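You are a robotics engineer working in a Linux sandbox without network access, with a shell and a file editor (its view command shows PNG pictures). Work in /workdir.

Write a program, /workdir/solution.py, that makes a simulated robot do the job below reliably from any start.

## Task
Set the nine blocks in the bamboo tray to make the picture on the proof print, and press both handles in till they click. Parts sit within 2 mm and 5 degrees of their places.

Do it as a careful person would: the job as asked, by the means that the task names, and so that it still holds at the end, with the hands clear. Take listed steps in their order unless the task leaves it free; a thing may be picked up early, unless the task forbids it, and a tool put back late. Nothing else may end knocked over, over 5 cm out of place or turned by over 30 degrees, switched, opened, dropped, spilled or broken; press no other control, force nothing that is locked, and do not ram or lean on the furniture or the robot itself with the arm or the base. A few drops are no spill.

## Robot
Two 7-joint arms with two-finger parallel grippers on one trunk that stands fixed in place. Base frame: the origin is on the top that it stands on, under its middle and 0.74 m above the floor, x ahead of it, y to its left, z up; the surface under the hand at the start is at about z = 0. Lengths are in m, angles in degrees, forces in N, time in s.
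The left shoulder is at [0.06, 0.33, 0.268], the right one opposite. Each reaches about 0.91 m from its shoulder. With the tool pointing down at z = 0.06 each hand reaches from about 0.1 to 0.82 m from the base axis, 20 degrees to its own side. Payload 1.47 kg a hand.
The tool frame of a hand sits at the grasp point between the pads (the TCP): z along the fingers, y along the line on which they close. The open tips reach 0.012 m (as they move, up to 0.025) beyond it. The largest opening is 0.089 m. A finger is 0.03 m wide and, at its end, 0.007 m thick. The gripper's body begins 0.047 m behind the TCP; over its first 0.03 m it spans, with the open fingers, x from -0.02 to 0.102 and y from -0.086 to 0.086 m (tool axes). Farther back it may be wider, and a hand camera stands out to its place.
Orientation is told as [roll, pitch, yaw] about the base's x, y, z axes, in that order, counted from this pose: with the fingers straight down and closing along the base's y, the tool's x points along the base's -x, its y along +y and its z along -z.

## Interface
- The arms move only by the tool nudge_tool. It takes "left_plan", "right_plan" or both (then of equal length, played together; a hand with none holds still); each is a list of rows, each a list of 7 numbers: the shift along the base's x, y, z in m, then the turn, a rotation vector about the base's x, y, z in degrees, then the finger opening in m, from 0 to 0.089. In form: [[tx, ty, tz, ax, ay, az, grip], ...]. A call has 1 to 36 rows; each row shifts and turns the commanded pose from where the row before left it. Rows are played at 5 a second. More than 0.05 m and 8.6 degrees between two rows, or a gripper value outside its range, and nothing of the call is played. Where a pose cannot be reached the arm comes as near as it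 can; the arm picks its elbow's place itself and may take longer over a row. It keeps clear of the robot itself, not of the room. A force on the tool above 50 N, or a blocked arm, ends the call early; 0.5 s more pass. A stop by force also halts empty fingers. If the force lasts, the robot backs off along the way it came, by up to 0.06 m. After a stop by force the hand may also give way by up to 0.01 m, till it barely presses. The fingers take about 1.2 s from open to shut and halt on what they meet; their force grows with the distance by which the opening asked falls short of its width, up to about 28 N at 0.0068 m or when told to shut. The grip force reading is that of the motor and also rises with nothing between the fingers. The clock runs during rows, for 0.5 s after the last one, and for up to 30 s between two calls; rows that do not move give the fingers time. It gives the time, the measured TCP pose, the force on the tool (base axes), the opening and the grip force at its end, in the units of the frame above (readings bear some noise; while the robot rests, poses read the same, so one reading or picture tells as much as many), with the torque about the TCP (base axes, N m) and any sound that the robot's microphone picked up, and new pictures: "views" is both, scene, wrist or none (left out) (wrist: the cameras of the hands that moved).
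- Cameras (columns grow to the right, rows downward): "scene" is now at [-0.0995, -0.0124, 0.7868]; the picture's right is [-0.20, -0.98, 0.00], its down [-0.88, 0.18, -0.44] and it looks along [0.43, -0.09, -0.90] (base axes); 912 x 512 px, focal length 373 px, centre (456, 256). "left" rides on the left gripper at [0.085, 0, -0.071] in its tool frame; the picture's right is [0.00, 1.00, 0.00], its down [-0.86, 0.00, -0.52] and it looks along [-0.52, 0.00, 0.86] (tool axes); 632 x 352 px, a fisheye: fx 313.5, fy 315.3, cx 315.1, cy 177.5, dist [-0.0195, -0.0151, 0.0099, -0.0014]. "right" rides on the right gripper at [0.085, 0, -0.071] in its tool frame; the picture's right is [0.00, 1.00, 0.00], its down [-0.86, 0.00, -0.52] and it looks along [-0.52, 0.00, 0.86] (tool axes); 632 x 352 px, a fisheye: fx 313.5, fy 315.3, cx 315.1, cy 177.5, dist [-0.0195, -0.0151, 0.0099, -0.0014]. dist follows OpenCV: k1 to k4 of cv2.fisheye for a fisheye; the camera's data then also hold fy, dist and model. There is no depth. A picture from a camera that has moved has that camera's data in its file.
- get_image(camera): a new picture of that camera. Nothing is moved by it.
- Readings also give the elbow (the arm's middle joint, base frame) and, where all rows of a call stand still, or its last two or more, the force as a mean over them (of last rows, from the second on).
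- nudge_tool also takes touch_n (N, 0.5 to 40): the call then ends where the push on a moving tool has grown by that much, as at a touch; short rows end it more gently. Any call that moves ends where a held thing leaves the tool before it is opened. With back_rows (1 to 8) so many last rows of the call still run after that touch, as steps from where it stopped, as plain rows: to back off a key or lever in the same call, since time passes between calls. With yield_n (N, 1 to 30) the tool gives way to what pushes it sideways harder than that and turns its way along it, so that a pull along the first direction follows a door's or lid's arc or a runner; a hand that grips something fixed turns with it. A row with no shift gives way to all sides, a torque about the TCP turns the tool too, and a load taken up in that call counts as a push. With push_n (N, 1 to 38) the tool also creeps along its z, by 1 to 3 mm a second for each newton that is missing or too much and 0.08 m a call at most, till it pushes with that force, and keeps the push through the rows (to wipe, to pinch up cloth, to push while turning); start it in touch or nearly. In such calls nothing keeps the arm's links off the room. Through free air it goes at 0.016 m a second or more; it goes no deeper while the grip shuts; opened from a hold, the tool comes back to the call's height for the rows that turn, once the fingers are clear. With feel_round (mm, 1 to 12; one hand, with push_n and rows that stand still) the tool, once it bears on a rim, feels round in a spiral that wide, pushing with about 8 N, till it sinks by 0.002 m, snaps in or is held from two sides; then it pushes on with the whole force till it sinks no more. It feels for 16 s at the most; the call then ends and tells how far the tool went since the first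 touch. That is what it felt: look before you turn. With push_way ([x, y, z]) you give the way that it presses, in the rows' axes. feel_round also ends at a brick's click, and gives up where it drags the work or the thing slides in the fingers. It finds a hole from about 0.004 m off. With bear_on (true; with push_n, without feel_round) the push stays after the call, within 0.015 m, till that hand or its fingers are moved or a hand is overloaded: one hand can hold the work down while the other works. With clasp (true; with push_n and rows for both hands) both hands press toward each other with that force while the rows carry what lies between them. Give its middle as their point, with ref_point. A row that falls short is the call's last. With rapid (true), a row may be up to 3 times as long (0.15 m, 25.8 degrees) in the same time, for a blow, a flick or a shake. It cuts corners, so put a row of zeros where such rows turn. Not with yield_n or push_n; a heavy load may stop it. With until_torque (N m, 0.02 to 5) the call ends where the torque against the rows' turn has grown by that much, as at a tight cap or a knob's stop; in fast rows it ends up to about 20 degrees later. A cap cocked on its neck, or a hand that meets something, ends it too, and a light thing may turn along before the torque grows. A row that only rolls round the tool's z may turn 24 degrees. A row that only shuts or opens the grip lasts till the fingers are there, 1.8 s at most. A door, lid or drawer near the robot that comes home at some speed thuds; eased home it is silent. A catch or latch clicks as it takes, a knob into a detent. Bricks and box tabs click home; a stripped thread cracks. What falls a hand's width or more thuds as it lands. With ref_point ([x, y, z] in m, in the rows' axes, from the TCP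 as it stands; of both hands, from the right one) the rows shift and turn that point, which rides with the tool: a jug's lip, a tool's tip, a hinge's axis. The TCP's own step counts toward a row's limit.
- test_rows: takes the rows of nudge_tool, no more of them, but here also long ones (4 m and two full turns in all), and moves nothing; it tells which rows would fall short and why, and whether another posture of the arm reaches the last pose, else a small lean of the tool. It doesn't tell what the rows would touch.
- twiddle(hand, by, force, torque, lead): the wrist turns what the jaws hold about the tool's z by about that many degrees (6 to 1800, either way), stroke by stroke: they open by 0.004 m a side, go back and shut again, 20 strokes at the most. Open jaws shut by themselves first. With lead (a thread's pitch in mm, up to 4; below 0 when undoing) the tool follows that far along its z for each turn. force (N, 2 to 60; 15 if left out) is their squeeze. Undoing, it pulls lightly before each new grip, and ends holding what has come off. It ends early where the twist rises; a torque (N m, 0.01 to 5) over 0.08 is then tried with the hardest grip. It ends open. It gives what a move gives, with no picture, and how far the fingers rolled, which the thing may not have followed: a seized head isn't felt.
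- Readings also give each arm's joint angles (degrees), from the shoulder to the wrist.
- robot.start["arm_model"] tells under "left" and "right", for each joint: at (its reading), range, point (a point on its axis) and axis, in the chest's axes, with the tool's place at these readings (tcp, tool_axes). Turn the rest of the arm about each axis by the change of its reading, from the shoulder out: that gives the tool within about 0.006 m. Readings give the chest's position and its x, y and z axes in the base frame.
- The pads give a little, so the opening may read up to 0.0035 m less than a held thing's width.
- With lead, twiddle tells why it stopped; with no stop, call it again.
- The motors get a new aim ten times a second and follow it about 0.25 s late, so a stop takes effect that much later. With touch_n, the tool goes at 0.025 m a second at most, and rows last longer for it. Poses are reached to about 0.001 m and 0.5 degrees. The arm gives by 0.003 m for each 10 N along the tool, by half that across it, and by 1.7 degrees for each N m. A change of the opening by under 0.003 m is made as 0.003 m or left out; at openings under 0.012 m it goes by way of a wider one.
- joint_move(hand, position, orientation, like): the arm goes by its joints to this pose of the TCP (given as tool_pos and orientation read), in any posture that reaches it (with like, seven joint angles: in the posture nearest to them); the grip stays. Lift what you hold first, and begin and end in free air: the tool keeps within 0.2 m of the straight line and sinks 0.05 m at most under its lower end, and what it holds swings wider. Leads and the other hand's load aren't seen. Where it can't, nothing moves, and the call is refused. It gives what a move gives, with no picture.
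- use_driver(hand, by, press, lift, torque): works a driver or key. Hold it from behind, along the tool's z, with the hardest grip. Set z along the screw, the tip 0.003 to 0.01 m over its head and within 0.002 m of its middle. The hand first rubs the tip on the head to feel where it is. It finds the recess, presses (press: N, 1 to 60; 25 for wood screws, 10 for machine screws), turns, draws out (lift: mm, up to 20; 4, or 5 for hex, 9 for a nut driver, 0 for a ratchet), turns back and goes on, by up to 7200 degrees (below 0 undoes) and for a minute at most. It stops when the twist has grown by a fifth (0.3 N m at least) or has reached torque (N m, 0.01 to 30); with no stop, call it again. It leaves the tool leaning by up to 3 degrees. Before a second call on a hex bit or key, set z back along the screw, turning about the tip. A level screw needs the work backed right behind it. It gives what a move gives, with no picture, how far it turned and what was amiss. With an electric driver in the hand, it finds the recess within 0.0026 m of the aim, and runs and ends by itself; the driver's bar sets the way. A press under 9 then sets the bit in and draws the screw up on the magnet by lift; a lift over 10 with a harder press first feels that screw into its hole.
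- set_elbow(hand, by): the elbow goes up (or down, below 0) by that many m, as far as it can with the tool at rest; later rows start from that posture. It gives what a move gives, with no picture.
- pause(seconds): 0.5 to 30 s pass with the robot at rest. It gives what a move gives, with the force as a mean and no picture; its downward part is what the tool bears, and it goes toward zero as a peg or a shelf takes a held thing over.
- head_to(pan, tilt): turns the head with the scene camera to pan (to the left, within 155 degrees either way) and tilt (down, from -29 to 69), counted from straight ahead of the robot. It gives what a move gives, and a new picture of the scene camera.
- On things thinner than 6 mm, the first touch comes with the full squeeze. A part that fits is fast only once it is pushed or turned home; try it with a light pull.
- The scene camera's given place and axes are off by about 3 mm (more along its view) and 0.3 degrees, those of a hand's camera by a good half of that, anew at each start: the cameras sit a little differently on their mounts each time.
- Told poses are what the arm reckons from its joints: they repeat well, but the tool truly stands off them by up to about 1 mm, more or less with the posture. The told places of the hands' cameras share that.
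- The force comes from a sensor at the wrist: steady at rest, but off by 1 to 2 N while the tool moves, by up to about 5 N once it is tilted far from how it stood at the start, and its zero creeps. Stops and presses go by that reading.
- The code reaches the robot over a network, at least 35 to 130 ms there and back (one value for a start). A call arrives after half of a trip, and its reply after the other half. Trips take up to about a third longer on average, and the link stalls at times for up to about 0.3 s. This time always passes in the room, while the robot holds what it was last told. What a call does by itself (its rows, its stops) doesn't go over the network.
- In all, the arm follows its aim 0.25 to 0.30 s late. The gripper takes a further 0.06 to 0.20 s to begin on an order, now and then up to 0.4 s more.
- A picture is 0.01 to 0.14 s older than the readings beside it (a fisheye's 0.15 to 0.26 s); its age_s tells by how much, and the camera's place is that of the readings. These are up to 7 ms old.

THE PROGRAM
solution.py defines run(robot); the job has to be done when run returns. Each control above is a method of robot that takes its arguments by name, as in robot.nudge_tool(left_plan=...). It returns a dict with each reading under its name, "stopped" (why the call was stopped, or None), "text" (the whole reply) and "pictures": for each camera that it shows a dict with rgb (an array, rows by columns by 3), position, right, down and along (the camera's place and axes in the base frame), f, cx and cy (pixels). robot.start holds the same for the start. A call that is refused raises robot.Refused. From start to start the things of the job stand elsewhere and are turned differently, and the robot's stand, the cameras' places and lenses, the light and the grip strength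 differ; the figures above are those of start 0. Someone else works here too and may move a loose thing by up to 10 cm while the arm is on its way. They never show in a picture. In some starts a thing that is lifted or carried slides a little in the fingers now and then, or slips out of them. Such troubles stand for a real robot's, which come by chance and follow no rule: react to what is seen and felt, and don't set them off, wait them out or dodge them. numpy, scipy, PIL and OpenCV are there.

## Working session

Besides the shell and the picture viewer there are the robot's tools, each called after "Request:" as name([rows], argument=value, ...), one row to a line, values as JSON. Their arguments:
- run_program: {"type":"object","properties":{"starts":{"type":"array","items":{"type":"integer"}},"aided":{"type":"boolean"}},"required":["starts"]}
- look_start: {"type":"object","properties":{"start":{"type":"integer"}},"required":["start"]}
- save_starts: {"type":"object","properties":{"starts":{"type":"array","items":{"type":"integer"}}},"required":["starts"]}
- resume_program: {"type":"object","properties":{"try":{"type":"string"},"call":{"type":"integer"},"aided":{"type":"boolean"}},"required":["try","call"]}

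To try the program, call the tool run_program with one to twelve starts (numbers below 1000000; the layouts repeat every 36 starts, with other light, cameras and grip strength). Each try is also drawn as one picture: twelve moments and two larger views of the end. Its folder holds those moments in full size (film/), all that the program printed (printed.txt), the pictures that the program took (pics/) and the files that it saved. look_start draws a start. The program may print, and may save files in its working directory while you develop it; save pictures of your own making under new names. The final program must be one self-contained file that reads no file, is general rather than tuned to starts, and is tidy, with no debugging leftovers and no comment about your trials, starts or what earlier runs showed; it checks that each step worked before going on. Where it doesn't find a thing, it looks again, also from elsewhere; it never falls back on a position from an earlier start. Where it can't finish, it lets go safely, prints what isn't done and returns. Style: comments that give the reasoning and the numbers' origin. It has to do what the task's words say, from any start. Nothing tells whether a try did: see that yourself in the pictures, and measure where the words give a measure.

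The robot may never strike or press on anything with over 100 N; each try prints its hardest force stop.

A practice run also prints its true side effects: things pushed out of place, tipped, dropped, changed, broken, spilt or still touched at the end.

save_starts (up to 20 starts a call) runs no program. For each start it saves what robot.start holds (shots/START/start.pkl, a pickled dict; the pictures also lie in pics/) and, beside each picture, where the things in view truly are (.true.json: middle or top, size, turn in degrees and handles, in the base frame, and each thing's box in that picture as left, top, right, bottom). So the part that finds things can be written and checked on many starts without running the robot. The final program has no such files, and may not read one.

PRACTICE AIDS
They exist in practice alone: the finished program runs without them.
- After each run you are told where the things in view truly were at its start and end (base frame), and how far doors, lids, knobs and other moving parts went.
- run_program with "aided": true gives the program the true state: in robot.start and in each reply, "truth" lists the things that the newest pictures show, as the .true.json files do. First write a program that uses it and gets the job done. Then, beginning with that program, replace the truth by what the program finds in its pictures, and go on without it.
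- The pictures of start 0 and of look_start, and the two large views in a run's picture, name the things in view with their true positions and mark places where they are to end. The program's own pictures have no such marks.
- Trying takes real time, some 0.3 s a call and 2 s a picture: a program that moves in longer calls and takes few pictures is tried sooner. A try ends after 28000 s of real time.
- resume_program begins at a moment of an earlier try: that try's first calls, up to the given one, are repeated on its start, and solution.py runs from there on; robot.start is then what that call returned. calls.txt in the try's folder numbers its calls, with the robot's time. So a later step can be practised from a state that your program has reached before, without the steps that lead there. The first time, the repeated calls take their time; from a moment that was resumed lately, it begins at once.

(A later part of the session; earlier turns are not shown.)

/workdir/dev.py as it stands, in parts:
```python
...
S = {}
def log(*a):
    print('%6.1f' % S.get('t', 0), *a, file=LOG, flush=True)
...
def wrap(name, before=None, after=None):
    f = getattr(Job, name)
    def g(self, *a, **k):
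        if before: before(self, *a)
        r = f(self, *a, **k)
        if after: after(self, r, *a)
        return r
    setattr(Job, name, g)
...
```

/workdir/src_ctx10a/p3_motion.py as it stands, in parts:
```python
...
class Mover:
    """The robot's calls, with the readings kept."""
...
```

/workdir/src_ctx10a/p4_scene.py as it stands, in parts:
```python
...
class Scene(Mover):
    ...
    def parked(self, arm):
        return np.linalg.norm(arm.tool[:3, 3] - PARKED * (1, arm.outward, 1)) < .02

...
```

```bash
cd /workdir; cat src/p4_scene.py
```

```text
# ------------------------------------------------------------------------------------------
# Keeping track of what lies where
# ------------------------------------------------------------------------------------------
TABLE = Solids([(pose((0, 0, -.5)), np.array([2, 2, .5]))])
# What a thing can rest on in the tray: the floors of pockets and holes, the ribs between the
# pockets, and the rims. Each is given as x, y, the height of its top, and half sizes in x and y.
TRAY_FLOORS = [(0, 0, -POCKET_DEPTH, .09, .09), (0, 0, -LOOSE_DEPTH, .12, .09)]
TRAY_RIBS = [rib for s in (-1, 1) for rib in (
    (s * PITCH / 2, 0, 0, .0045, .09), (0, s * PITCH / 2, 0, .09, .0045),
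    (0, s * .091, 0, .12, .0055), (s * .0925, 0, 0, .007, .09), (s * HOLE_X, 0, 0, .013, .028))]
TRAY_SUPPORTS = [(pose((x, y, top - .005)), np.array([dx, dy, .005]))
                 for x, y, top, dx, dy in TRAY_FLOORS + TRAY_RIBS]
PARKED = np.array([.27, .36, .40])       # of the left hand: high, and over its own side
# Patches of the table that together take in all that the hands can reach, from right to left.
PATCHES = [(.30, -.33), (.45, -.45), (.08, -.17), (.33, -.05), (.30, .22), (.08, .15), (.42, .36)]
MORE_PATCHES = [(.15, -.52), (.52, -.20), (.15, 0), (.50, .10), (.15, .45), (-.05, -.17),
                (-.05, .17)]


def tile_middle(row, column):
    return np.array([(column - 1) * TILE, (1 - row) * TILE, 0])


class Scene(Mover):
    def __init__(self, robot):
        super().__init__(robot)
        self.print, self.tray, self.board = Print(), make_tray(), make_board()
        self.tiles, self.handles, self.back = {}, [Handle(1), Handle(2)], Back()
        # Less the margins of note_walls, this is the room that the arms start in.
        self.table, self.walls = lattice((0, .5), (-.56, .56)), Solids()
        self.setbacks = []                   # (arm, tool pose) at which something went wrong
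        self.chance = np.random.default_rng(0)               # makes each new try a little different
        self.gains, self.offsets, self.views = {}, {}, {}    # of each hand's camera
        for arm in self.arms:
            picture = robot.start['pictures'][arm.side]
            self.gains[arm] = white_balance(picture['rgb'])
            self.offsets[arm] = mount_error(View(picture), arm.tool)
            self.take_in(arm, picture)

    @property
    def blocks(self):
        return [self.tiles[place] for place in sorted(self.tiles)]

    @property
    def things(self):
        return [self.print, self.tray, self.board, *self.blocks, *self.handles, self.back]

    # -- what is in the way ---------------------------------------------------------------
    def parts(self, *but):
        return sum((thing.solids() for thing in self.things
                    if thing.pose is not None and thing not in but), Solids())

    def screens(self, but=None):
        """What may hide a thing. The tray is taken smaller, so that it doesn't hide what touches
        it; what hides the tray from within is its own cargo."""
        return sum((thing.solids(-.004 * (thing is self.tray)) for thing in self.things
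                    if not thing.missing and thing not in (but, self.board)
                    and (thing.seat is None or but is not self.tray)), Solids())

    def supports(self):
        """What things rest on, drawn in by the error of its place, and clear of the pegs' holes."""
        boxes = []
        if not self.board.missing:
            (holder, _), (board, _) = self.board.solids().boxes
            boxes += [(holder, HOLDER - (.003, .026, 0)), (holder @ pose(-PEG_LENGTH * Z), HOLDER),
                      (board, BOARD - (.003, .003, 0))]
        if not self.tray.missing:
            boxes += moved_boxes(self.tray.pose, TRAY_SUPPORTS)
            boxes += [(block.pose, BLOCK - (.003, .003, 0)) for block in self.blocks
                      if block.seat is not None]
        return TABLE + Solids(boxes)

    def room(self, arm, other_parked=False):
        """All that stands higher than the parts, the other arm included. The robot keeps some
        35 mm between its arms of its own accord, so a planned way has to as well."""
        other = self.other(arm)
        room = TABLE + self.walls + MAST + Solids(balls=other.column_balls())
        if self.print.pose is not None:
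            room += self.print.solids(.005)
        if other_parked and not self.parked(other):
            return room + Solids(balls=[*PARKED * (1, other.outward, 1) + .14 * Z, .13])
        room += other.solids(.035 - ARM_GAP)
        return room + other.load.solids() if other.load else room

    def own_screens(self, arm, T):
        """The parts of the robot that can block a camera's sight, with its tool at T."""
        fingers = [(at, half + .002) for at, half in finger_boxes(arm.width)]
        linkage = finger_balls(arm.width)
        balls = [moved_balls(T, linkage[linkage[:, 3] > 0]),
                 self.left.column_balls(), self.right.column_balls()]
        return MAST + Solids(moved_boxes(T, fingers), np.vstack(balls))

    # -- pictures -------------------------------------------------------------------------
    def snap(self, arm):
        """A picture from where the hand is. It is up to 0.26 s old, hence the pause."""
        self.call('pause', seconds=.5)
        return self.take_in(arm, self.robot.get_image(camera=arm.side)['pictures'][arm.side])

    def take_in(self, arm, picture):
        blocked = (self.own_screens(arm, arm.tool) + self.other(arm).solids()
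                   + Solids(balls=arm.arm_balls(arm.q)[0][0]))
        view = self.views[arm] = View(picture, self.gains[arm], self.offsets[arm], blocked)
        self.study(view)
        if view.eye[2] > .25:
            self.note_walls(view)
        return view

    def study(self, view):
        """Check all that should be in the picture, and search it for all that is missing."""
        @functools.cache
        def top():
            """At about the height of a block's face on the board; drawn only for a search."""
            return TopView(view, .022, Solids() if self.print.missing else self.print.solids())

        for thing in (self.print, self.tray, self.board):
            if not self.follow(thing, view):
                self.choose(thing, view, thing.guesses(view, top()), .008)
        if self.board.missing:       # the parts' distance is told by what they lie on
            return
        lost = [block for block in self.blocks if not self.follow(block, view)]
        patches = painted_patches(view, top(), self.back, self.supports()) if lost else []
        for block, guesses in block_guesses(view, patches, lost).items():
            self.choose(block, view, guesses, .005)
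        # A block that shows nowhere may lie on its face.
        wanted = any(block.missing for block in lost) or self.back.in_hand is not None
        if not (wanted and self.follow(self.back, view)):
            self.back.pose, self.back.missing = None, True
            self.choose(self.back, view, self.back.guesses(view, patches) if wanted else [], .005)
        for handle in [handle for handle in self.handles if not self.follow(handle, view)]:
            self.choose(handle, view, handle.guesses(view, top()), .005)

    def follow(self, thing, view):
        """Fit a thing anew where it was; False if it has to be searched for."""
        if thing.seat is not None:
            thing.pose = self.tray.pose @ thing.seat
        if thing.seat is not None or thing.in_hand is not None:
            return True
        if thing.pose is None:
            return False
        outline = apply(thing.pose, thing.outline[:, :3])
        if view.pixel(thing.pose[:3, 3]) > FAR or not view.frames(outline).any():
            return not thing.missing
        T, quality, shown = self.check(thing, thing.pose, view, .004)
        if quality > thing.kept:
            self.accept(thing, T, view)
        elif thing in (self.print, self.board):      # kept clear of till they show elsewhere
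            return shown < .4
        elif shown > .4 if thing is self.tray else shown > .8 and view.blur(T[:3, 3]) < SHARP:
            thing.missing = True
        return not thing.missing

    def check(self, thing, T, view, reach):
        return thing.check(T, view, self.screens(thing), self.supports(), reach)

    def choose(self, thing, view, guesses, reach):
        """Take the best of the guesses, if it is good and no part like it is known to be there."""
        like = self.blocks if thing is self.back else self.handles if thing in self.handles else []
        taken = [apply(other.pose, other.heart) for other in like
                 if other is not thing and not other.missing]
        taken = view.project(np.reshape(taken, (-1, 3)))

        def good(T, quality, shown):
            heart = apply(T, thing.heart)
            gaps = np.linalg.norm(taken - view.project(heart), axis=1) * view.pixel(heart)
            near = view.pixel(T[:3, 3]) < FAR or thing is self.print
            return quality > thing.sure and shown > .25 and near and (gaps > .01).all()

        fits = [self.check(thing, T, view, reach) for T in guesses]
        if fits := [fit for fit in fits if good(*fit)]:
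            self.accept(thing, best_fit(fits)[0], view)

    def accept(self, thing, T, view):
        """Take the pose over, unless it only repeats one from a much nearer view."""
        if thing is self.tray:
            # It looks the same both ways round: keep to one, at first the one that has the
            # picture's top away from the robot.
            upward = X if thing.pose is None else thing.pose[:3, 1]
            T = T if T[:3, 1] @ upward >= 0 else T @ turn(Z, 180)
        if thing is self.board:
            T = levelled(T, HOLDER_TOP)
        large = thing in (self.print, self.tray, self.board)
        blur = view.pixel(T[:3, 3]) if large else view.blur(T[:3, 3])
        if blur < max(1.3 * thing.blur, .0009) or apart(T, thing.pose)[0] > 7 * blur:
            thing.pose, thing.blur = T, blur
        thing.missing, thing.seen_in = False, view

    def unread_tiles(self):
        return [place for place in itertools.product(range(3), repeat=2) if place not in self.tiles]

    def cut_tiles(self, view):
        """Learn each block's looks from its tile, where that is seen whole."""
        T, quality, _ = self.print.check(self.print.pose, view, Solids(), None, .004)
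        for place in self.unread_tiles():
            points = apply(T, face_points(48, TILE / 2) + tile_middle(*place))
            if quality > self.print.kept and view.sees(points.reshape(-1, 3)).all():
                self.tiles[place] = Block(*place, view.sample(points))

    def note_walls(self, view):
        """Walls stand at the table's edges. So the arms keep over what has been seen to be
        table, within its nearest straight bounds to the right, ahead and to the left. They keep
        short of those, since joint_move may stray from a planned way, the elbows most of all."""
        top = TopView(view, 0, self.screens())
        wood = (np.linalg.norm(chroma(blurred(top.rgb, 1)) - WOOD, axis=-1) < .08) & (top.seen > 0)
        wood = cv2.erode(np.uint8(wood), np.ones((5, 5)), borderValue=0) > 0
        points = np.vstack([self.table, top.points[wood][:, :2]])
        self.table, self.walls = cv2.convexHull(np.float32(points))[:, 0], Solids()
        for side, short in ((-90, .09), (0, .05), (90, .09)):
            frames = [flat(.25, .3 * np.sign(side), 0, side + angle) for angle in range(-15, 16)]
            extents = [((self.table - frame[:2, 3]) @ frame[:2, 0]).max() for frame in frames]
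            wall = frames[np.argmin(extents)] @ pose((min(extents) - short + .5) * X)
            self.walls += Solids([(wall, np.array([.5, 2, 2]))])

    # -- getting about --------------------------------------------------------------------
    def shun(self, arm, T):
        """A cost for poses within some 3 cm and 14 degrees of a setback."""
        gaps = [apart(T, where) for which, where in self.setbacks if which is arm]
        return 400 * np.exp(-((np.reshape(gaps, (-1, 2)) / (.03, 14)) ** 2).sum(1)).sum()

    def lowest(self, arm, T=None):
        return bottom(moved_balls(arm.tool if T is None else T, arm.hand_balls()))

    def lifted(self, arm, height):
        """The aim moved till the lowest point is that high, along the fingers if they are steep."""
        back = -arm.aim[:3, 2] if tilt(-arm.aim[:3, 2]) < 40 else Z
        return shifted(arm.aim, back * (height - self.lowest(arm)) / back[2])

    def rise(self, arm):
        """Draw the hand back, the way that its fingers point, till it is clear of the other
        hand and over all the parts."""
        other = self.other(arm)
        beside = other.solids() + (other.load.solids() if other.load else Solids())
        if beside.gap(moved_balls(arm.tool, arm.hand_balls())) < ARM_GAP:
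            self.line(arm, arm.aim @ pose(-.07 * Z), .01, touch_n=15)
        if self.lowest(arm) < CRUISE - .005:
            self.line(arm, self.lifted(arm, CRUISE), .012)

    def go(self, arm, *poses, onward=lambda q: 0):
        """Bring the tool to the first pose, in a posture from which it can go on to the others.
        onward gives what postures will cost after that."""
        self.rise(arm)
        try:
            for tries in range(3):
                room = self.room(arm)
                q, cost = arm.approach(poses, room, arm.hand_balls())
                if not len(q):
                    raise Trouble(f'the {arm.side} arm has no posture for it')
                cost += onward(q) + self.chance.uniform(0, 150 * tries, len(q))
                route = arm.route(q, cost, room)
                if len(route) == 2 and np.abs(route[1] - route[0]).max() < 15:
                    self.line(arm, poses[0])     # so short a way is as good as straight
                    break
                try:
                    self.swing(arm, route)
                    break
                except Trouble:
                    if tries == 2:
                        raise
            if apart(arm.tool, poses[0])[0] > .005:
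                raise Trouble(f'the {arm.side} arm fell short')
        except Trouble:
            self.setbacks.append((arm, poses[0]))
            raise

    def parked(self, arm):
        return np.linalg.norm(arm.tool[:3, 3] - PARKED * (1, arm.outward, 1)) < .02

    def park(self, arm):
        if not self.parked(arm):
            self.rise(arm)
            room, hand, place = self.room(arm), arm.hand_balls(), PARKED * (1, arm.outward, 1)
            poses = [flat(*place, yaw) @ pose(R=DOWN) for yaw in range(0, 360, 45)]
            costs = [arm.effort(*arm.postures(T, room, hand)) + self.shun(arm, T) for T in poses]
            self.go(arm, poses[np.argmin(costs)])

    def using(self, arm, point):
        """The cost of working there with this arm: the other one has to be parked, and a reach
        far across to its side is cramped."""
        return 80 * (not self.parked(self.other(arm))) + 800 * max(-arm.outward * point[1] - .05, 0)

    def viewpoints(self, arm, points, distance, directions):
        """The cost and the tool's pose for each view of the points from one of the directions."""
        middle, other = points.mean(0), self.other(arm)
        room, hand = self.room(arm, not other.load), arm.hand_balls()
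        screens = Solids() if self.print.missing else self.print.solids(-.005)
        screens += other.solids() if other.load else Solids()
        for way, roll in itertools.product(directions, range(0, 360, 45)):
            right = unit(np.cross(Y, way))
            camera = pose(middle + distance * way, np.c_[right, np.cross(right, way), -way])
            # Aimed 8 degrees low, as the fingers fill the picture's lower part.
            camera = camera @ turn(Z, roll) @ turn(X, -8)
            T = camera @ inv(MOUNT)
            balls = moved_balls(T, hand)
            if tilt(-T[:3, 2]) < 65 and room.gap(balls) > .02 and bottom(balls) > CRUISE:
                view = self.views[arm].changed(pose=camera, blocked=self.own_screens(arm, T))
                hidden = 1 - view.sees(points, screens).mean()
                yield (arm.effort(*arm.postures(T, room, hand)) + 1200 * hidden
                       + self.shun(arm, T) + self.using(arm, middle)), T

    def aim_camera(self, points, distance, directions):
        """Bring a free hand to where its camera sees the points, and return its arm; None if
        there is no such place. The next best places are much like the best, so they are skipped."""
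        options = [(cost, arm, T) for arm in self.arms if not arm.load
                   for cost, T in self.viewpoints(arm, points, distance, directions)
                   if cost < np.inf]
        for _, arm, T in sorted(options, key=cost_of)[:12:4]:
            with contextlib.suppress(Trouble):
                if not self.other(arm).load:
                    self.park(self.other(arm))
                self.go(arm, T)
                return arm
        return None

    def look_at(self, points, distance, directions=None):
        """Straight from above the lamps glare off the blocks, so a view leans by 22 degrees."""
        directions = directions or [
            apply(turn(Z, angle + self.chance.uniform(0, 60)) @ turn(Y, 22), Z)
            for angle in range(0, 360, 60)]
        arm = self.aim_camera(points, distance, directions)
        return arm and self.snap(arm)

    def look_over(self, x, y, distance=.33):
        return self.look_at(lattice(*[(-.07, 0, .07)] * 2, [.02]) + (x, y, 0), distance)

    def read_print(self):
        """Find the print and learn its tiles. The hands first go up to where they pass over it."""
        for arm in self.arms:
            self.line(arm, shifted(arm.tool, (.38 - arm.tool[2, 3]) * Z), .04)
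        for angle, arm in itertools.product((0, 40, -80), self.arms):
            if self.print.missing:
                self.line(arm, pose(arm.aim[:3, 3], turn(Z, angle)[:3, :3] @ arm.aim[:3, :3]))
                self.snap(arm)
        corners = lattice(*[(-.6 * TILE, .6 * TILE)] * 2, [.002])
        for lean in (0, 15, -15, 0):
            if self.print.pose is not None and self.unread_tiles():
                points = np.vstack([tile_middle(*place) + corners for place in self.unread_tiles()])
                facing = (self.print.pose @ turn(Y, lean))[:3, 2]
                if view := self.look_at(apply(self.print.pose, points), .34, [facing]):
                    self.cut_tiles(view)
        if self.unread_tiles():
            raise Trouble('the proof print could not be read')

    def survey(self):
        for x, y in PATCHES:
            self.look_over(x, y)

    def find(self, thing):
        """Look where it was, from far enough to take in 10 cm all round; then everywhere."""
        places = PATCHES + MORE_PATCHES
        if thing.pose is not None:
            last = thing.pose[:2, 3]
            places = [last, last] + sorted(places, key=lambda place: np.linalg.norm(place - last))
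        for place in places:
            # A block may be the one that lies face down, which is found in the search for it.
            face_down = thing is self.back or thing in self.blocks and not self.back.missing
            if thing.missing and not face_down:
                self.look_over(*place, .3)
        return not thing.missing
```

```bash
cd /workdir; sed -n 275,335p src/p5_task.py; cat dev.py; cat exp0.py; cat mk.sh final.sh; ls runs/030_start146/pics | head -100 | tr '\n' ' '
```

```text
        held, best = inv(giver.load.in_hand), (np.inf, None)
        across = unit(held[:3, 2] - taken[:3, 2])
        side = unit(np.cross(across, held[:3, 1]))
        frame = pose(R=[side, across, np.cross(side, across)])
        hands = [(arm, at, arm.hand_balls(), self.room(arm, True))
                 for arm, at in ((giver, held), (self.other(giver), taken))]
        places = lattice((.26, .32, .38), (-.1, 0, .1), (-25, 0, 25), range(0, 360, 45))
        for x, y, yaw, roll in places:
            H = flat(x, y, 0, yaw + 90 + 90 * giver.outward) @ turn(Y, roll) @ frame
            lowest = min(self.lowest(arm, H @ at) for arm, at, _, _ in hands)
            H = shifted(H, (CRUISE + .005 - lowest) * Z)
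            cost = 3000 * H[2, 3] + 20 * max(tilt(-(H @ at)[:3, 2]) for _, at, _, _ in hands)
            for arm, at, hand, room in hands:
                if cost + USUAL_EFFORT < best[0]:
                    T = H @ at
                    cost += arm.effort(*arm.approach([T @ pose(-.07 * Z), T], room, hand))
                    cost += 1e4 * max(.04 - clearance(T, hand, -T[:3, 2], room), 0)
                    cost += self.shun(arm, T)
                else:
                    cost = np.inf
            best = min(best, (cost, H @ held), key=cost_of)
        if best[1] is None:
            raise Trouble('there is no room for a handover')
        return best[1]

    def hand_over(self, giver):
        """A lying handle is taken from its side, a face-down block from its back, and with that
        grasp it can't be set down the right way up. So the other hand takes it by its top."""
        taker, part = self.other(giver), giver.load
        taken, opening = taking_grasp(part, part.in_hand), part.width + .016
        T = self.meeting(giver, taken)
        self.go(giver, T, T @ pose(-.07 * Z))
        self.go(taker, part.pose @ taken @ pose(-.07 * Z), part.pose @ taken)
        self.grip(taker, opening)
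        self.fit_load(giver, self.snap(taker))
        taken = taking_grasp(part, part.in_hand)
        if taken is None:
            raise Trouble(f'the {part.name} has shifted in the fingers')
        self.close_on(taker, part, Grasp(0, taken, opening, taken))
        giver.unload()
        taker.load, part.in_hand = part, inv(taken)
        self.grip(giver, opening)
        self.park(giver)
        return taker

    # -- setting it down ------------------------------------------------------------------
    def touch_down(self, arm, T, below):
        """Come down on T, in steps that take out the tool's offset, and on till it touches."""
        for height in (.007, .0045, .002):
            self.steer(arm, shifted(T, height * Z), .004, touch_n=6)
        self.steer(arm, shifted(T, -below * Z), .001, touch_n=3)

    def free_place(self, arm):
        """The tool's pose with the load 5 mm over a free part of the board, lying the way up
        that it is nearest to, and with 25 mm all round for the fingers that take it up again."""
        part, options = arm.load, []
        upright = squared(DOWN @ part.in_hand[:3, :3])
        outline, others = moved_balls(upright, part.outline), self.parts(part, self.board)
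        hand = np.vstack([arm.hand_balls(part.release), moved_balls(part.in_hand, part.outline)])
        height = BOARD_TOP - HOLDER_TOP - bottom(outline) + .005
        for x, y, yaw in lattice(np.arange(-.57, -.05, .06), (-.05, 0, .05), range(0, 360, 60)):

# ======================= development hooks (not part of the final program) =======================
import pickle, time, sys
np.set_printoptions(precision=3, suppress=True, linewidth=220)
LOG = open('log.txt', 'w')
COL = 'blue white yellow green red orange teal purple pink'.split()
S = {}
def log(*a):
    print('%6.1f' % S.get('t', 0), *a, file=LOG, flush=True)
def dd(A, B): return np.round(difference(A, B) * [1e3, 1e3, 1e3, 57.3, 57.3, 57.3], 1)
def short(t):
    n = t.name
    return COL[(int(n[13]) - 1) * 3 + int(n[-1]) - 1] if n.startswith('block in') else 'back' if 'face' in n else n
def yw(T): return np.degrees(np.arctan2(-T[0, 1], T[1, 1]))
def ps(T): return '(%.4f %.4f %.4f y%.1f t%.1f)' % (*T[:3, 3], yw(T), tilt(T[:3, 2]))
def truth_err(t, T):
    tr = S.get('truth') or []
    key = {'print': None, 'tray': 'bamboo tray', 'board': None}.get(t.name, 'tray handle' if 'handle' in t.name else short(t) + ' picture block')
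    c = [x for x in tr if x['name'] == key or short(t) == 'back' and 'block' in x['name']]
    if not c: return ''
    x = min(c, key=lambda x: np.linalg.norm(x['centre'] - T[:3, 3]))
    e = (T[:3, 3] - x['centre'] - (.008 * Z if t.name == 'tray' else 0)) * 1e3
    return 'err %.1f %.1f %.1f yaw %.1f tilt %.0f' % (*e, (yw(T) - x['yaw'] + 90) % 180 - 90, x['tilt'])
class Spy:
    def __init__(self, robot): self.r = robot; self.start = robot.start; self.Refused = robot.Refused
    def __getattr__(self, control):
        def f(**a):
            S['n'] = S.get('n', 0) + 1
            try: r = getattr(self.r, control)(**a)
            except self.Refused as e:
                if control == 'joint_move':
                    h = a['hand'] + '_joint angles'; S.setdefault('jm', []).append((a['hand'], S['last'][h], a['like'], None, str(e), 0))
                    log('  REFUSED', S['n'], a['hand'], str(e)[:22], 'from', S['last'][h], 'like', np.round(a['like']))
                else: log('  REFUSED', S['n'], control, e)
                raise
            if r.get('truth'): S['truth'] = r['truth']
            if control == 'get_image': return r
            if control == 'joint_move':
                h = a['hand'] + '_joint angles'; dq = np.abs(np.subtract(r[h], a['like'])).max()
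                S.setdefault('jm', []).append((a['hand'], S['last'][h] if 'last' in S else None, a['like'], r[h], r['stopped'], r['time'] - S.get('t', 0)))
                pickle.dump(S['jm'], open('jm.pkl', 'wb'))
                if dq > 20 and not r['stopped']: log('  POSTURE', S['n'], a['hand'], 'from', S['last'][h], 'like', np.round(a['like']), 'got', r[h], '%.1fs' % (r['time'] - S['t']))
            S['t'] = r['time']; S['last'] = r
            extra = [l for l in r['text'].split('\n') if 'heard' in l or 'short' in l]
            if (r['stopped'] and 'as much as was asked' not in str(r['stopped'])) or extra:
                log('  CALL', S['n'], control, extra, str(r['stopped'])[:110], r['left_tool_pos'], r['right_tool_pos'], *([r['left_ft_force'], r['right_ft_force']] if 'snap' in r['text'] else []))
            return r
        return f
_take = Scene.take_in
def take_in(self, arm, picture):
    k = S['k'] = S.get('k', -1) + 1
    before = {t: (t.pose, t.missing) for t in self.things}; t0 = time.process_time()
    v = _take(self, arm, picture); v.k = k
    ch = []
    for t in self.things:
        p, m = before.get(t, (None, True))
        if t.missing and not m: ch.append('LOST ' + short(t))
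        elif not t.missing and t.in_hand is None and t.seat is None and (m or p is None or apart(p, t.pose)[0] > .006):
            ch.append(('found ' if m else 'MOVED %.0f ' % (1e3 * apart(p, t.pose)[0])) + short(t) + ps(t.pose) + truth_err(t, t.pose))
    log('view', k, 'call', S.get('n', 0), arm.side, 'eye', v.eye, '%.1fs' % (time.process_time() - t0), *ch)
    pickle.dump(dict(pic={a: (cv2.imencode('.png', b)[1] if a == 'rgb' else b) for a, b in picture.items()}, gains=self.gains[arm], offset=self.offsets[arm], side=arm.side, tool=arm.tool, width=arm.width,
                     blocked=(v.blocked.boxes, v.blocked.balls), truth=S.get('truth'),
                     things={short(t): (t.pose, t.missing, t.in_hand, t.seat) for t in self.things}), open('v%03d.pkl' % k, 'wb'))
    return v
Scene.take_in = take_in
_init = Trouble.__init__
def tinit(self, *a):
    Exception.__init__(self, *a); log('  TROUBLE', *a); S.setdefault('tr', []).append(str(a[0]))
Trouble.__init__ = tinit; Slip.__init__ = tinit
def wrap(name, before=None, after=None):
    f = getattr(Job, name)
    def g(self, *a, **k):
        if before: before(self, *a)
        r = f(self, *a, **k)
        if after: after(self, r, *a)
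        return r
    setattr(Job, name, g)
def gs(g): return 'cost %.0f yaw %.0f lean %.0f at %s open %.3f' % (g.cost, np.degrees(np.arctan2(g.at[1, 1], g.at[0, 1])), tilt(-g.at[:3, 2]), g.at[:3, 3], g.opening)
wrap('pick', before=lambda s, p: log('== PICK', short(p)))
wrap('close_on', before=lambda s, a, p, g: log('  close_on', a.side, short(p), ps(p.pose), truth_err(p, p.pose), gs(g)), after=lambda s, r, a, p, g: abs(a.width - p.width) > .0008 and log('  held width', a.width))
wrap('touch_down', after=lambda s, r, a, T, b: log('  touch z %.4f' % a.tool[2, 3], 'off', dd(T, a.tool), 'F', a.force, S['last']['stopped'] is not None))
def _lb(s, a, *v): S['ih'] = a.load.in_hand
wrap('fit_load', before=_lb, after=lambda s, r, a, *v: log('  in hand change', dd(S['ih'], a.load.in_hand), truth_err(a.load, a.load.pose), 'tray', ps(s.tray.pose)))
def _off(s, r, a, *h):
    p = a.load; log('  OFF', min((dd(p.pose, s.tray.pose @ pose(p.depth * Z) @ q) for q in p.seats), key=lambda d: np.abs(d).sum()))
wrap('sight_block', after=_off); wrap('sight_handle', after=_off)
wrap('finger_on', after=lambda s, r, p, *a: S.setdefault('proud', []).append(round(1e3 * r[1], 1)))
wrap('drag_free', before=lambda s, p: log('  DRAG', short(p), ps(p.pose), truth_err(p, p.pose)), after=lambda s, r, p: log('  dragged to', ps(p.pose)))
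wrap('note_seat', before=lambda s, p, seat: log('  SEAT' if seat is not None else '  UNSEAT', short(p), truth_err(p, s.tray.pose @ seat) if seat is not None else ''))
wrap('drops_in', after=lambda s, r, a, seat: log('  drops in', r))
wrap('inspect', before=lambda s: (log('== INSPECT'), S.update(proud=[])), after=lambda s, r: log('  PROUD', np.array(S['proud'])))
wrap('hold_tray', after=lambda s, r, a, seat: log('  HOLD jut %.0f' % (1e3 * (abs((inv(s.board.pose) @ s.tray.pose @ seat)[1, 3]) - BOARD[1])), a.side, ps(a.tool), a.force))
wrap('hand_over', before=lambda s, a: log('  HANDOVER from', a.side), after=lambda s, r, a: log('  handed; width', r.width, 'F', r.force))
wrap('set_aside', before=lambda s, a: log('  SET ASIDE', short(a.load)))
wrap('press', before=lambda s, a: S.update(f0=a.force, p0=a.tool[:3, 3], t0=s.time))
wrap('press_home', before=lambda s, a, p, q: log('  PRESS', ps(p.pose), truth_err(p, p.pose)))
_run = run
TIME_LIMIT = 2200
def run(robot):
    t0 = time.time(); _run(Spy(robot))
    c = collections.Counter(re.sub(r'block in row \d, column \d', 'block', re.sub(r'handle \d', 'handle', t)).replace('the ', '')[:30] for t in S.get('tr', []))
    log('END views', S['k'], 'real %.0f' % (time.time() - t0), dict(c))
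python3 build.py solution.py src/p1_geometry.py src/p2_vision.py src/p3_motion.py src/p4_scene.py src/p5_task.py dev.py $1 && python3 -c "import ast;ast.parse(open('solution.py').read())"
python3 build.py solution.py src/p1_geometry.py src/p2_vision.py src/p3_motion.py src/p4_scene.py src/p5_task.py && python3 -c "import ast;ast.parse(open(\"solution.py\").read())"
000_left.json 000_left.png 000_right.json 000_right.png 000_scene.json 000_scene.png 012_left.json 012_left.png 020_right.json 020_right.png 024_right.json 024_right.png 028_right.json 028_right.png 032_right.json 032_right.png 037_left.json 037_left.png 041_left.json 041_left.png 044_left.json 044_left.png 052_right.json 052_right.png 055_right.json 055_right.png 066_right.json 066_right.png 075_right.json 075_right.png 085_right.json 085_right.png 093_right.json 093_right.png 096_right.json 096_right.png 1002_left.json 1002_left.png 1005_left.json 1005_left.png 1013_left.json 1013_left.png 1021_left.json 1021_left.png 1025_left.json 1025_left.png 1028_left.json 1028_left.png 1036_left.json 1036_left.png 1043_left.json 1043_left.png 1047_left.json 1047_left.png 1050_left.json 1050_left.png 1058_left.json 1058_left.png 1065_left.json 1065_left.png 1070_left.json 1070_left.png 1073_left.json 1073_left.png 107_right.json 107_right.png 1081_left.json 1081_left.png 1085_left.json 1085_left.png 1089_left.json 1089_left.png 1092_left.json 1092_left.png 1100_left.json 1100_left.png 1105_left.json 1105_left.png 1108_left.json 1108_left.png 1112_left.json 1112_left.png 1115_left.json 1115_left.png 1124_left.json 1124_left.png 1130_left.json 1130_left.png 1133_left.json 1133_left.png 1136_left.json 1136_left.png 1139_left.json 1139_left.png 1142_left.json 1142_left.png 1145_left.json 1145_left.png 1148_left.json 1148_left.png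 
```

```bash
cd /workdir; cp solution.py final_ctx10.py; cat > probe.py <<'E'
def run(robot):
    print(robot.start['text'][:1500])
E
cp probe.py solution.py
```

```text
(no output)
```

Request:
resume_program(try="030_start146", call=556, aided=true)

```text
start 146: the program ran to its end; ended at 807 s after 0 calls; force stops 0; side effects: none; picture: runs/031_start146/film.png
truly, at the start (base frame, m): bamboo tray middle [0.321, -0.129, 0.019], turned -90.0 degrees; blue picture block middle [0.445, -0.404, 0.015], turned -133.0 degrees; white picture block middle [0.388, 0.128, 0.017], turned -90.0 degrees; yellow picture block middle [0.465, 0.16, 0.012], turned -101.0 degrees; green picture block middle [0.173, -0.275, 0.013], turned 23.0 degrees; red picture block middle [0.356, 0.214, 0.017], turned 11.0 degrees; orange picture block middle [0.233, 0.128, 0.017], turned 79.0 degrees; teal picture block middle [0.34, -0.498, 0.012], turned -75.0 degrees; purple picture block middle [0.323, 0.042, 0.017], turned -113.0 degrees; pink picture block middle [0.089, 0.056, 0.006], turned 46.0 degrees; tray handle middle [0.494, -0.321, 0.007], turned 92.0 degrees; tray handle middle [0.216, -0.447, 0.018], turned -173.0 degrees; proof print middle [0.607, -0.062, 0.133], turned -97.0 degrees; picture work board middle [0.316, -0.129, 0.011], turned -90.0 degrees
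truly, at the end (base frame, m): bamboo tray middle [0.321, -0.129, 0.019], turned -90.0 degrees; blue picture block middle [0.382, -0.07, 0.029], turned -91.0 degrees; white picture block middle [0.381, -0.13, 0.029], turned -90.0 degrees; yellow picture block middle [0.381, -0.19, 0.029], turned -90.0 degrees; green picture block middle [0.322, -0.07, 0.029], turned -91.0 degrees; red picture block middle [0.321, -0.129, 0.029], turned -90.0 degrees; orange picture block middle [0.321, -0.19, 0.029], turned -90.0 degrees; teal picture block middle [0.262, -0.069, 0.029], turned -90.0 degrees; purple picture block middle [0.261, -0.129, 0.029], turned -89.0 degrees; pink picture block middle [0.261, -0.189, 0.029], turned -90.0 degrees; tray handle middle [0.32, -0.237, 0.041], turned 90.0 degrees; tray handle middle [0.322, -0.021, 0.041], turned -90.0 degrees; picture work board middle [0.316, -0.129, 0.011], turned -90.0 degrees; proof print middle [0.607, -0.062, 0.133], turned -97.0 degrees
time: 806.8
left_tool_pos: [0.321, -0.2375, 0.0937]
left_orientation: [-0.2, 0.0, -0.7]
left_ft_force: [0.7, -0.5, -0.2]
left_torque: [0.05, 0.11, -0.01]
left_grip_width: 0.0
left_gripper_force: 20.5
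left_joint angles: [32.9, 47.4, 45.2, 84.6, -35.9, 62.9, -95.4]
left_elbow: [0.2421, 0.1681, 0.4391]
right_tool_pos: [0.3714, -0.3027, 0.1218]
right_orientation: [44.8, 16.8, 16.0]
right_ft_force: [0.4, -0.6, 0.3]
right_torque: [0.02, 0.05, 0.01]
right_grip_width: 0.03
right_gripper_force: 0.1
right_joint angles: [-6.3, 7.6, -10.2, 132.3, 30.4, 81.1, 137.9]
right_elbow: [0.1491, -0.349, 0.552]
left joints allow a turn about the tool's z of: [90.0, -310.0]
chest position: [0.0001, 0.0001, 0.2681]
chest axes: [[1.0, 0.0, 0.0], [0.0, 1.0, 0.0], [0.0, 0.0, 1.0]]
```

```bash
cd /workdir; cat > solution.py <<'E'
def run(robot):
    print(robot.start['text'][:330].replace('\n', ' | '))
    print([l for l in robot.start['text'].split('\n') if 'heard' in l or 'stop' in l], robot.start['stopped'])
E
```

```text
(no output)
```

Request:
resume_program(try="030_start146", call=555)

```text
start 146: the program ran to its end; ended at 805 s after 0 calls; force stops 0; side effects: pic handle0 is still touched; picture: runs/032_start146/film.png
truly, at the start (base frame, m): bamboo tray middle [0.321, -0.129, 0.019], turned -90.0 degrees; blue picture block middle [0.445, -0.404, 0.015], turned -133.0 degrees; white picture block middle [0.388, 0.128, 0.017], turned -90.0 degrees; yellow picture block middle [0.465, 0.16, 0.012], turned -101.0 degrees; green picture block middle [0.173, -0.275, 0.013], turned 23.0 degrees; red picture block middle [0.356, 0.214, 0.017], turned 11.0 degrees; orange picture block middle [0.233, 0.128, 0.017], turned 79.0 degrees; teal picture block middle [0.34, -0.498, 0.012], turned -75.0 degrees; purple picture block middle [0.323, 0.042, 0.017], turned -113.0 degrees; pink picture block middle [0.089, 0.056, 0.006], turned 46.0 degrees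; tray handle middle [0.494, -0.321, 0.007], turned 92.0 degrees; tray handle middle [0.216, -0.447, 0.018], turned -173.0 degrees; proof print middle [0.607, -0.062, 0.133], turned -97.0 degrees; picture work board middle [0.316, -0.129, 0.011], turned -90.0 degrees
truly, at the end (base frame, m): bamboo tray middle [0.321, -0.129, 0.019], turned -90.0 degrees; blue picture block middle [0.382, -0.07, 0.029], turned -91.0 degrees; white picture block middle [0.381, -0.13, 0.029], turned -90.0 degrees; yellow picture block middle [0.381, -0.19, 0.029], turned -90.0 degrees; green picture block middle [0.322, -0.07, 0.029], turned -91.0 degrees; red picture block middle [0.321, -0.129, 0.029], turned -90.0 degrees; orange picture block middle [0.321, -0.19, 0.029], turned -90.0 degrees; teal picture block middle [0.262, -0.069, 0.029], turned -90.0 degrees; purple picture block middle [0.261, -0.129, 0.029], turned -89.0 degrees; pink picture block middle [0.261, -0.189, 0.029], turned -90.0 degrees; tray handle middle [0.32, -0.237, 0.041], turned 90.0 degrees; tray handle middle [0.322, -0.021, 0.041], turned -90.0 degrees; picture work board middle [0.316, -0.129, 0.011], turned -90.0 degrees; proof print middle [0.607, -0.062, 0.133], turned -97.0 degrees
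time: 805.0 | left_tool_pos: [0.3209, -0.2375, 0.0872] | left_orientation: [-0.8, -0.2, -0.7] | left_ft_force: [-1.1, 2.0, 20.6] | left_torque: [0.19, 0.25, 0.0] | left_grip_width: 0.0 | left_gripper_force: 21.8 | left_joint angles: [32.4, 47.6, 45.2, 85.8, -36.5, 61.1, -95.0] | left_elbow: [0.2441, 0.1691, 0.4381] | right_tool_pos: [0.3714, -0.3
['heard: snap'] None
```

Request:
resume_program(try="030_start146", call=484)

```text
start 146: the program ran to its end; ended at 699 s after 0 calls; force stops 0; side effects: pic handle1 is still touched; picture: runs/033_start146/film.png
truly, at the start (base frame, m): bamboo tray middle [0.321, -0.129, 0.019], turned -90.0 degrees; blue picture block middle [0.445, -0.404, 0.015], turned -133.0 degrees; white picture block middle [0.388, 0.128, 0.017], turned -90.0 degrees; yellow picture block middle [0.465, 0.16, 0.012], turned -101.0 degrees; green picture block middle [0.173, -0.275, 0.013], turned 23.0 degrees; red picture block middle [0.356, 0.214, 0.017], turned 11.0 degrees; orange picture block middle [0.233, 0.128, 0.017], turned 79.0 degrees; teal picture block middle [0.34, -0.498, 0.012], turned -75.0 degrees; purple picture block middle [0.323, 0.042, 0.017], turned -113.0 degrees; pink picture block middle [0.089, 0.056, 0.006], turned 46.0 degrees; tray handle middle [0.494, -0.321, 0.007], turned 92.0 degrees; tray handle middle [0.216, -0.447, 0.018], turned -173.0 degrees; proof print middle [0.607, -0.062, 0.133], turned -97.0 degrees; picture work board middle [0.316, -0.129, 0.011], turned -90.0 degrees
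truly, at the end (base frame, m): bamboo tray middle [0.321, -0.129, 0.019], turned -90.0 degrees; blue picture block middle [0.382, -0.07, 0.029], turned -91.0 degrees; white picture block middle [0.381, -0.13, 0.029], turned -90.0 degrees; yellow picture block middle [0.381, -0.19, 0.029], turned -90.0 degrees; green picture block middle [0.322, -0.07, 0.029], turned -91.0 degrees; red picture block middle [0.321, -0.129, 0.029], turned -90.0 degrees; orange picture block middle [0.321, -0.19, 0.029], turned -90.0 degrees; teal picture block middle [0.261, -0.069, 0.029], turned -90.0 degrees; purple picture block middle [0.261, -0.128, 0.029], turned -89.0 degrees; pink picture block middle [0.261, -0.189, 0.029], turned -90.0 degrees; tray handle middle [0.494, -0.321, 0.007], turned 92.0 degrees; tray handle middle [0.322, -0.021, 0.041], turned -90.0 degrees; picture work board middle [0.316, -0.129, 0.011], turned -90.0 degrees; proof print middle [0.607, -0.062, 0.133], turned -97.0 degrees
time: 699.4 | left_tool_pos: [0.3207, -0.0206, 0.0873] | left_orientation: [1.0, 0.3, 179.7] | left_ft_force: [-5.5, 2.2, 45.5] | left_torque: [0.18, 0.45, -0.03] | left_grip_width: 0.0 | left_gripper_force: 21.8 | left_joint angles: [-48.0, -37.7, 98.2, 131.9, 49.8, 53.1, 17.3] | left_elbow: [-0.0249, 0.1581, 0.4951] | right_tool_pos: [0.2697, -
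[] None
```

Request:
resume_program(try="030_start146", call=485)

```text
start 146: the program ran to its end; ended at 702 s after 0 calls; force stops 0; side effects: none; picture: runs/034_start146/film.png
truly, at the start (base frame, m): bamboo tray middle [0.321, -0.129, 0.019], turned -90.0 degrees; blue picture block middle [0.445, -0.404, 0.015], turned -133.0 degrees; white picture block middle [0.388, 0.128, 0.017], turned -90.0 degrees; yellow picture block middle [0.465, 0.16, 0.012], turned -101.0 degrees; green picture block middle [0.173, -0.275, 0.013], turned 23.0 degrees; red picture block middle [0.356, 0.214, 0.017], turned 11.0 degrees; orange picture block middle [0.233, 0.128, 0.017], turned 79.0 degrees; teal picture block middle [0.34, -0.498, 0.012], turned -75.0 degrees; purple picture block middle [0.323, 0.042, 0.017], turned -113.0 degrees; pink picture block middle [0.089, 0.056, 0.006], turned 46.0 degrees; tray handle middle [0.494, -0.321, 0.007], turned 92.0 degrees; tray handle middle [0.216, -0.447, 0.018], turned -173.0 degrees; proof print middle [0.607, -0.062, 0.133], turned -97.0 degrees; picture work board middle [0.316, -0.129, 0.011], turned -90.0 degrees
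truly, at the end (base frame, m): bamboo tray middle [0.321, -0.129, 0.019], turned -90.0 degrees; blue picture block middle [0.382, -0.07, 0.029], turned -91.0 degrees; white picture block middle [0.381, -0.13, 0.029], turned -90.0 degrees; yellow picture block middle [0.381, -0.19, 0.029], turned -90.0 degrees; green picture block middle [0.322, -0.07, 0.029], turned -91.0 degrees; red picture block middle [0.321, -0.129, 0.029], turned -90.0 degrees; orange picture block middle [0.321, -0.19, 0.029], turned -90.0 degrees; teal picture block middle [0.261, -0.069, 0.029], turned -90.0 degrees; purple picture block middle [0.261, -0.128, 0.029], turned -89.0 degrees; pink picture block middle [0.261, -0.189, 0.029], turned -90.0 degrees; tray handle middle [0.494, -0.321, 0.007], turned 92.0 degrees; tray handle middle [0.322, -0.021, 0.041], turned -90.0 degrees; picture work board middle [0.316, -0.129, 0.011], turned -90.0 degrees; proof print middle [0.607, -0.062, 0.133], turned -97.0 degrees
time: 701.6 | left_tool_pos: [0.32, -0.0209, 0.0931] | left_orientation: [0.1, 0.2, 179.7] | left_ft_force: [0.5, -0.5, -0.3] | left_torque: [0.06, 0.08, -0.01] | left_grip_width: 0.0 | left_gripper_force: 22.2 | left_joint angles: [-47.4, -37.9, 97.2, 131.2, 48.3, 54.5, 18.4] | left_elbow: [-0.0269, 0.1591, 0.4951] | right_tool_pos: [0.2697, -0.
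[] None
```

Request:
resume_program(try="030_start146", call=483)

```text
start 146: the program ran to its end; ended at 699 s after 0 calls; force stops 0; side effects: pic handle1 is still touched; picture: runs/035_start146/film.png
truly, at the start (base frame, m): bamboo tray middle [0.321, -0.129, 0.019], turned -90.0 degrees; blue picture block middle [0.445, -0.404, 0.015], turned -133.0 degrees; white picture block middle [0.388, 0.128, 0.017], turned -90.0 degrees; yellow picture block middle [0.465, 0.16, 0.012], turned -101.0 degrees; green picture block middle [0.173, -0.275, 0.013], turned 23.0 degrees; red picture block middle [0.356, 0.214, 0.017], turned 11.0 degrees; orange picture block middle [0.233, 0.128, 0.017], turned 79.0 degrees; teal picture block middle [0.34, -0.498, 0.012], turned -75.0 degrees; purple picture block middle [0.323, 0.042, 0.017], turned -113.0 degrees; pink picture block middle [0.089, 0.056, 0.006], turned 46.0 degrees; tray handle middle [0.494, -0.321, 0.007], turned 92.0 degrees; tray handle middle [0.216, -0.447, 0.018], turned -173.0 degrees; proof print middle [0.607, -0.062, 0.133], turned -97.0 degrees; picture work board middle [0.316, -0.129, 0.011], turned -90.0 degrees
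truly, at the end (base frame, m): bamboo tray middle [0.321, -0.129, 0.019], turned -90.0 degrees; blue picture block middle [0.382, -0.07, 0.029], turned -91.0 degrees; white picture block middle [0.381, -0.13, 0.029], turned -90.0 degrees; yellow picture block middle [0.381, -0.19, 0.029], turned -90.0 degrees; green picture block middle [0.322, -0.07, 0.029], turned -91.0 degrees; red picture block middle [0.321, -0.129, 0.029], turned -90.0 degrees; orange picture block middle [0.321, -0.19, 0.029], turned -90.0 degrees; teal picture block middle [0.261, -0.069, 0.029], turned -90.0 degrees; purple picture block middle [0.261, -0.128, 0.029], turned -89.0 degrees; pink picture block middle [0.261, -0.189, 0.029], turned -90.0 degrees; tray handle middle [0.494, -0.321, 0.007], turned 92.0 degrees; tray handle middle [0.322, -0.021, 0.041], turned -90.0 degrees; picture work board middle [0.316, -0.129, 0.011], turned -90.0 degrees; proof print middle [0.607, -0.062, 0.133], turned -97.0 degrees
time: 698.5 | left_tool_pos: [0.3206, -0.0207, 0.0873] | left_orientation: [0.9, 0.3, 179.7] | left_ft_force: [-3.7, 2.5, 40.8] | left_torque: [0.2, 0.42, -0.06] | left_grip_width: 0.0 | left_gripper_force: 21.8 | left_joint angles: [-48.0, -37.8, 98.2, 131.8, 49.7, 53.2, 17.4] | left_elbow: [-0.0249, 0.1571, 0.4951] | right_tool_pos: [0.2697, -0
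[] None
```

```bash
cd /workdir; cat > exp146.py <<'E'
TIME_LIMIT = 780
_call = Mover.call
def call(self, control, **a):
    r = _call(self, control, **a)
    if S.get('verbose'):
        log('   c', S['n'], control, {k: v for k, v in a.items() if 'plan' not in k and k not in ('position', 'orientation', 'like')}, *[(x.side, x.tool[:3, 3] * 1e3, x.force, x.width) for x in self.arms if not self.parked(x)], r['stopped'] is not None)
    return r
Mover.call = call
wrap('sight_handle', before=lambda s, a: S.update(verbose=1))
wrap('pick', before=lambda s, a: S.update(verbose=0))
E
sh mk.sh exp146.py; grep -c . solution.py
```

```text
2107
```

Request:
run_program(starts=[146])

```text
start 146: the program crashed; ended at 104 s after 57 calls; force stops 0; side effects: pic teal is still touched; picture: runs/036_start146/film.png
truly, at the start (base frame, m): bamboo tray middle [0.321, -0.129, 0.019], turned -90.0 degrees; blue picture block middle [0.445, -0.404, 0.015], turned -133.0 degrees; white picture block middle [0.388, 0.128, 0.017], turned -90.0 degrees; yellow picture block middle [0.465, 0.16, 0.012], turned -101.0 degrees; green picture block middle [0.173, -0.275, 0.013], turned 23.0 degrees; red picture block middle [0.356, 0.214, 0.017], turned 11.0 degrees; orange picture block middle [0.233, 0.128, 0.017], turned 79.0 degrees; teal picture block middle [0.34, -0.498, 0.012], turned -75.0 degrees; purple picture block middle [0.323, 0.042, 0.017], turned -113.0 degrees; pink picture block middle [0.089, 0.056, 0.006], turned 46.0 degrees; tray handle middle [0.494, -0.321, 0.007], turned 92.0 degrees; tray handle middle [0.216, -0.447, 0.018], turned -173.0 degrees; proof print middle [0.607, -0.062, 0.133], turned -97.0 degrees; picture work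 board middle [0.316, -0.129, 0.011], turned -90.0 degrees
truly, at the end (base frame, m): bamboo tray middle [0.321, -0.129, 0.019], turned -90.0 degrees; blue picture block middle [0.445, -0.404, 0.015], turned -133.0 degrees; white picture block middle [0.388, 0.128, 0.017], turned -90.0 degrees; yellow picture block middle [0.465, 0.16, 0.012], turned -101.0 degrees; green picture block middle [0.173, -0.275, 0.013], turned 23.0 degrees; red picture block middle [0.356, 0.214, 0.017], turned 11.0 degrees; orange picture block middle [0.233, 0.128, 0.017], turned 79.0 degrees; teal picture block middle [0.263, -0.068, 0.033], turned -90.0 degrees; purple picture block middle [0.323, 0.042, 0.017], turned -113.0 degrees; pink picture block middle [0.089, 0.056, 0.006], turned 46.0 degrees; tray handle middle [0.494, -0.321, 0.007], turned 92.0 degrees; tray handle middle [0.216, -0.447, 0.018], turned -173.0 degrees; picture work board middle [0.316, -0.129, 0.011], turned -90.0 degrees; proof print middle [0.607, -0.062, 0.133], turned -97.0 degrees; white printed t-shirt middle [0.236, 0.566, 0.024], its own corners (two of the hem, then the upper outer ends) [[0.229, 0.595, 0.001], [0.217, 0.573, 0.001], [0.259, 0.516, 0.001], [0.155, 0.582, 0.007]], the middle of its top edge [0.297, 0.566, 0.01], 23% lying open
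Traceback (most recent call last):
  File "solution.py", line 2327, in run
    job.do()
    ~~~~~~^^
  File "solution.py", line 2314, in do
    self.set_all(self.blocks)
    ~~~~~~~~~~~~^^^^^^^^^^^^^
  File "solution.py", line 2279, in set_all
    self.place(part)
    ~~~~~~~~~~^^^^^^
  File "solution.py", line 2203, in place
    seat = self.seat(arm)
  File "solution.py", line 2129, in seat
    self.touch_down(arm, T, .007)
    ~~~~~~~~~~~~~~~^^^^^^^^^^^^^^
  File "solution.py", line 2412, in g
    if after: after(self, r, *a)
              ~~~~~^^^^^^^^^^^^^
  File "solution.py", line 2418, in <lambda>
    wrap('touch_down', after=lambda s, r, a, T, b: log('  touch z %.4f' % a.tool[2, 3], 'off', dd(T, a.tool), 'F', a.force, S['last']['stopped'] is not None))
                                                                                                                            ~^^^^^^^^
KeyError: 'last'
```

```bash
cd /workdir; cat exp0.py exp146.py > exp1.py; sh mk.sh exp1.py; tail -25 solution.py | cut -c1-150
```

```text
wrap('drops_in', after=lambda s, r, a, seat: log('  drops in', r))
wrap('inspect', before=lambda s: (log('== INSPECT'), S.update(proud=[])), after=lambda s, r: log('  PROUD', np.array(S['proud'])))
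wrap('hold_tray', after=lambda s, r, a, seat: log('  HOLD jut %.0f' % (1e3 * (abs((inv(s.board.pose) @ s.tray.pose @ seat)[1, 3]) - BOARD[1])), a.side
wrap('hand_over', before=lambda s, a: log('  HANDOVER from', a.side), after=lambda s, r, a: log('  handed; width', r.width, 'F', r.force))
wrap('set_aside', before=lambda s, a: log('  SET ASIDE', short(a.load)))
wrap('press', before=lambda s, a: S.update(f0=a.force, p0=a.tool[:3, 3], t0=s.time))
wrap('press_home', before=lambda s, a, p, q: log('  PRESS', ps(p.pose), truth_err(p, p.pose)))


_run = run
TIME_LIMIT = 2200
def run(robot):
    t0 = time.time(); _run(Spy(robot))
    c = collections.Counter(re.sub(r'block in row \d, column \d', 'block', re.sub(r'handle \d', 'handle', t)).replace('the ', '')[:30] for t in S.get(
    log('END views', S['k'], 'real %.0f' % (time.time() - t0), dict(c))
TIME_LIMIT = 780
_call = Mover.call
def call(self, control, **a):
    r = _call(self, control, **a)
    if S.get('verbose'):
        log('   c', S['n'], control, {k: v for k, v in a.items() if 'plan' not in k and k not in ('position', 'orientation', 'like')}, *[(x.side, x.to
    return r
Mover.call = call
wrap('sight_handle', before=lambda s, a: S.update(verbose=1))
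wrap('pick', before=lambda s, a: S.update(verbose=0))
```

Request:
run_program(starts=[146], aided=true)

```text
start 146: the program ran to its end; ended at 844 s after 543 calls; force stops 0; side effects: none; picture: runs/037_start146/film.png
truly, at the start (base frame, m): bamboo tray middle [0.321, -0.129, 0.019], turned -90.0 degrees; blue picture block middle [0.445, -0.404, 0.015], turned -133.0 degrees; white picture block middle [0.388, 0.128, 0.017], turned -90.0 degrees; yellow picture block middle [0.465, 0.16, 0.012], turned -101.0 degrees; green picture block middle [0.173, -0.275, 0.013], turned 23.0 degrees; red picture block middle [0.356, 0.214, 0.017], turned 11.0 degrees; orange picture block middle [0.233, 0.128, 0.017], turned 79.0 degrees; teal picture block middle [0.34, -0.498, 0.012], turned -75.0 degrees; purple picture block middle [0.323, 0.042, 0.017], turned -113.0 degrees; pink picture block middle [0.089, 0.056, 0.006], turned 46.0 degrees; tray handle middle [0.494, -0.321, 0.007], turned 92.0 degrees; tray handle middle [0.216, -0.447, 0.018], turned -173.0 degrees; proof print middle [0.607, -0.062, 0.133], turned -97.0 degrees; picture work board middle [0.316, -0.129, 0.011], turned -90.0 degrees
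truly, at the end (base frame, m): bamboo tray middle [0.321, -0.129, 0.019], turned -90.0 degrees; blue picture block middle [0.382, -0.07, 0.029], turned -91.0 degrees; white picture block middle [0.381, -0.13, 0.029], turned -90.0 degrees; yellow picture block middle [0.38, -0.189, 0.029], turned -91.0 degrees; green picture block middle [0.321, -0.069, 0.029], turned -91.0 degrees; red picture block middle [0.321, -0.129, 0.029], turned -90.0 degrees; orange picture block middle [0.32, -0.19, 0.029], turned -90.0 degrees; teal picture block middle [0.261, -0.068, 0.029], turned -91.0 degrees; purple picture block middle [0.261, -0.129, 0.029], turned -90.0 degrees; pink picture block middle [0.261, -0.189, 0.029], turned -90.0 degrees; tray handle middle [0.494, -0.321, 0.007], turned 92.0 degrees; tray handle middle [0.216, -0.447, 0.018], turned -172.0 degrees; white printed t-shirt middle [0.236, 0.566, 0.024], its own corners (two of the hem, then the upper outer ends) [[0.229, 0.595, 0.001], [0.217, 0.573, 0.001], [0.259, 0.516, 0.001], [0.155, 0.582, 0.007]], the middle of its top edge [0.297, 0.566, 0.01], 23% lying open
Not done: it is taking too long.
Not in place: handle 1; handle 2
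```

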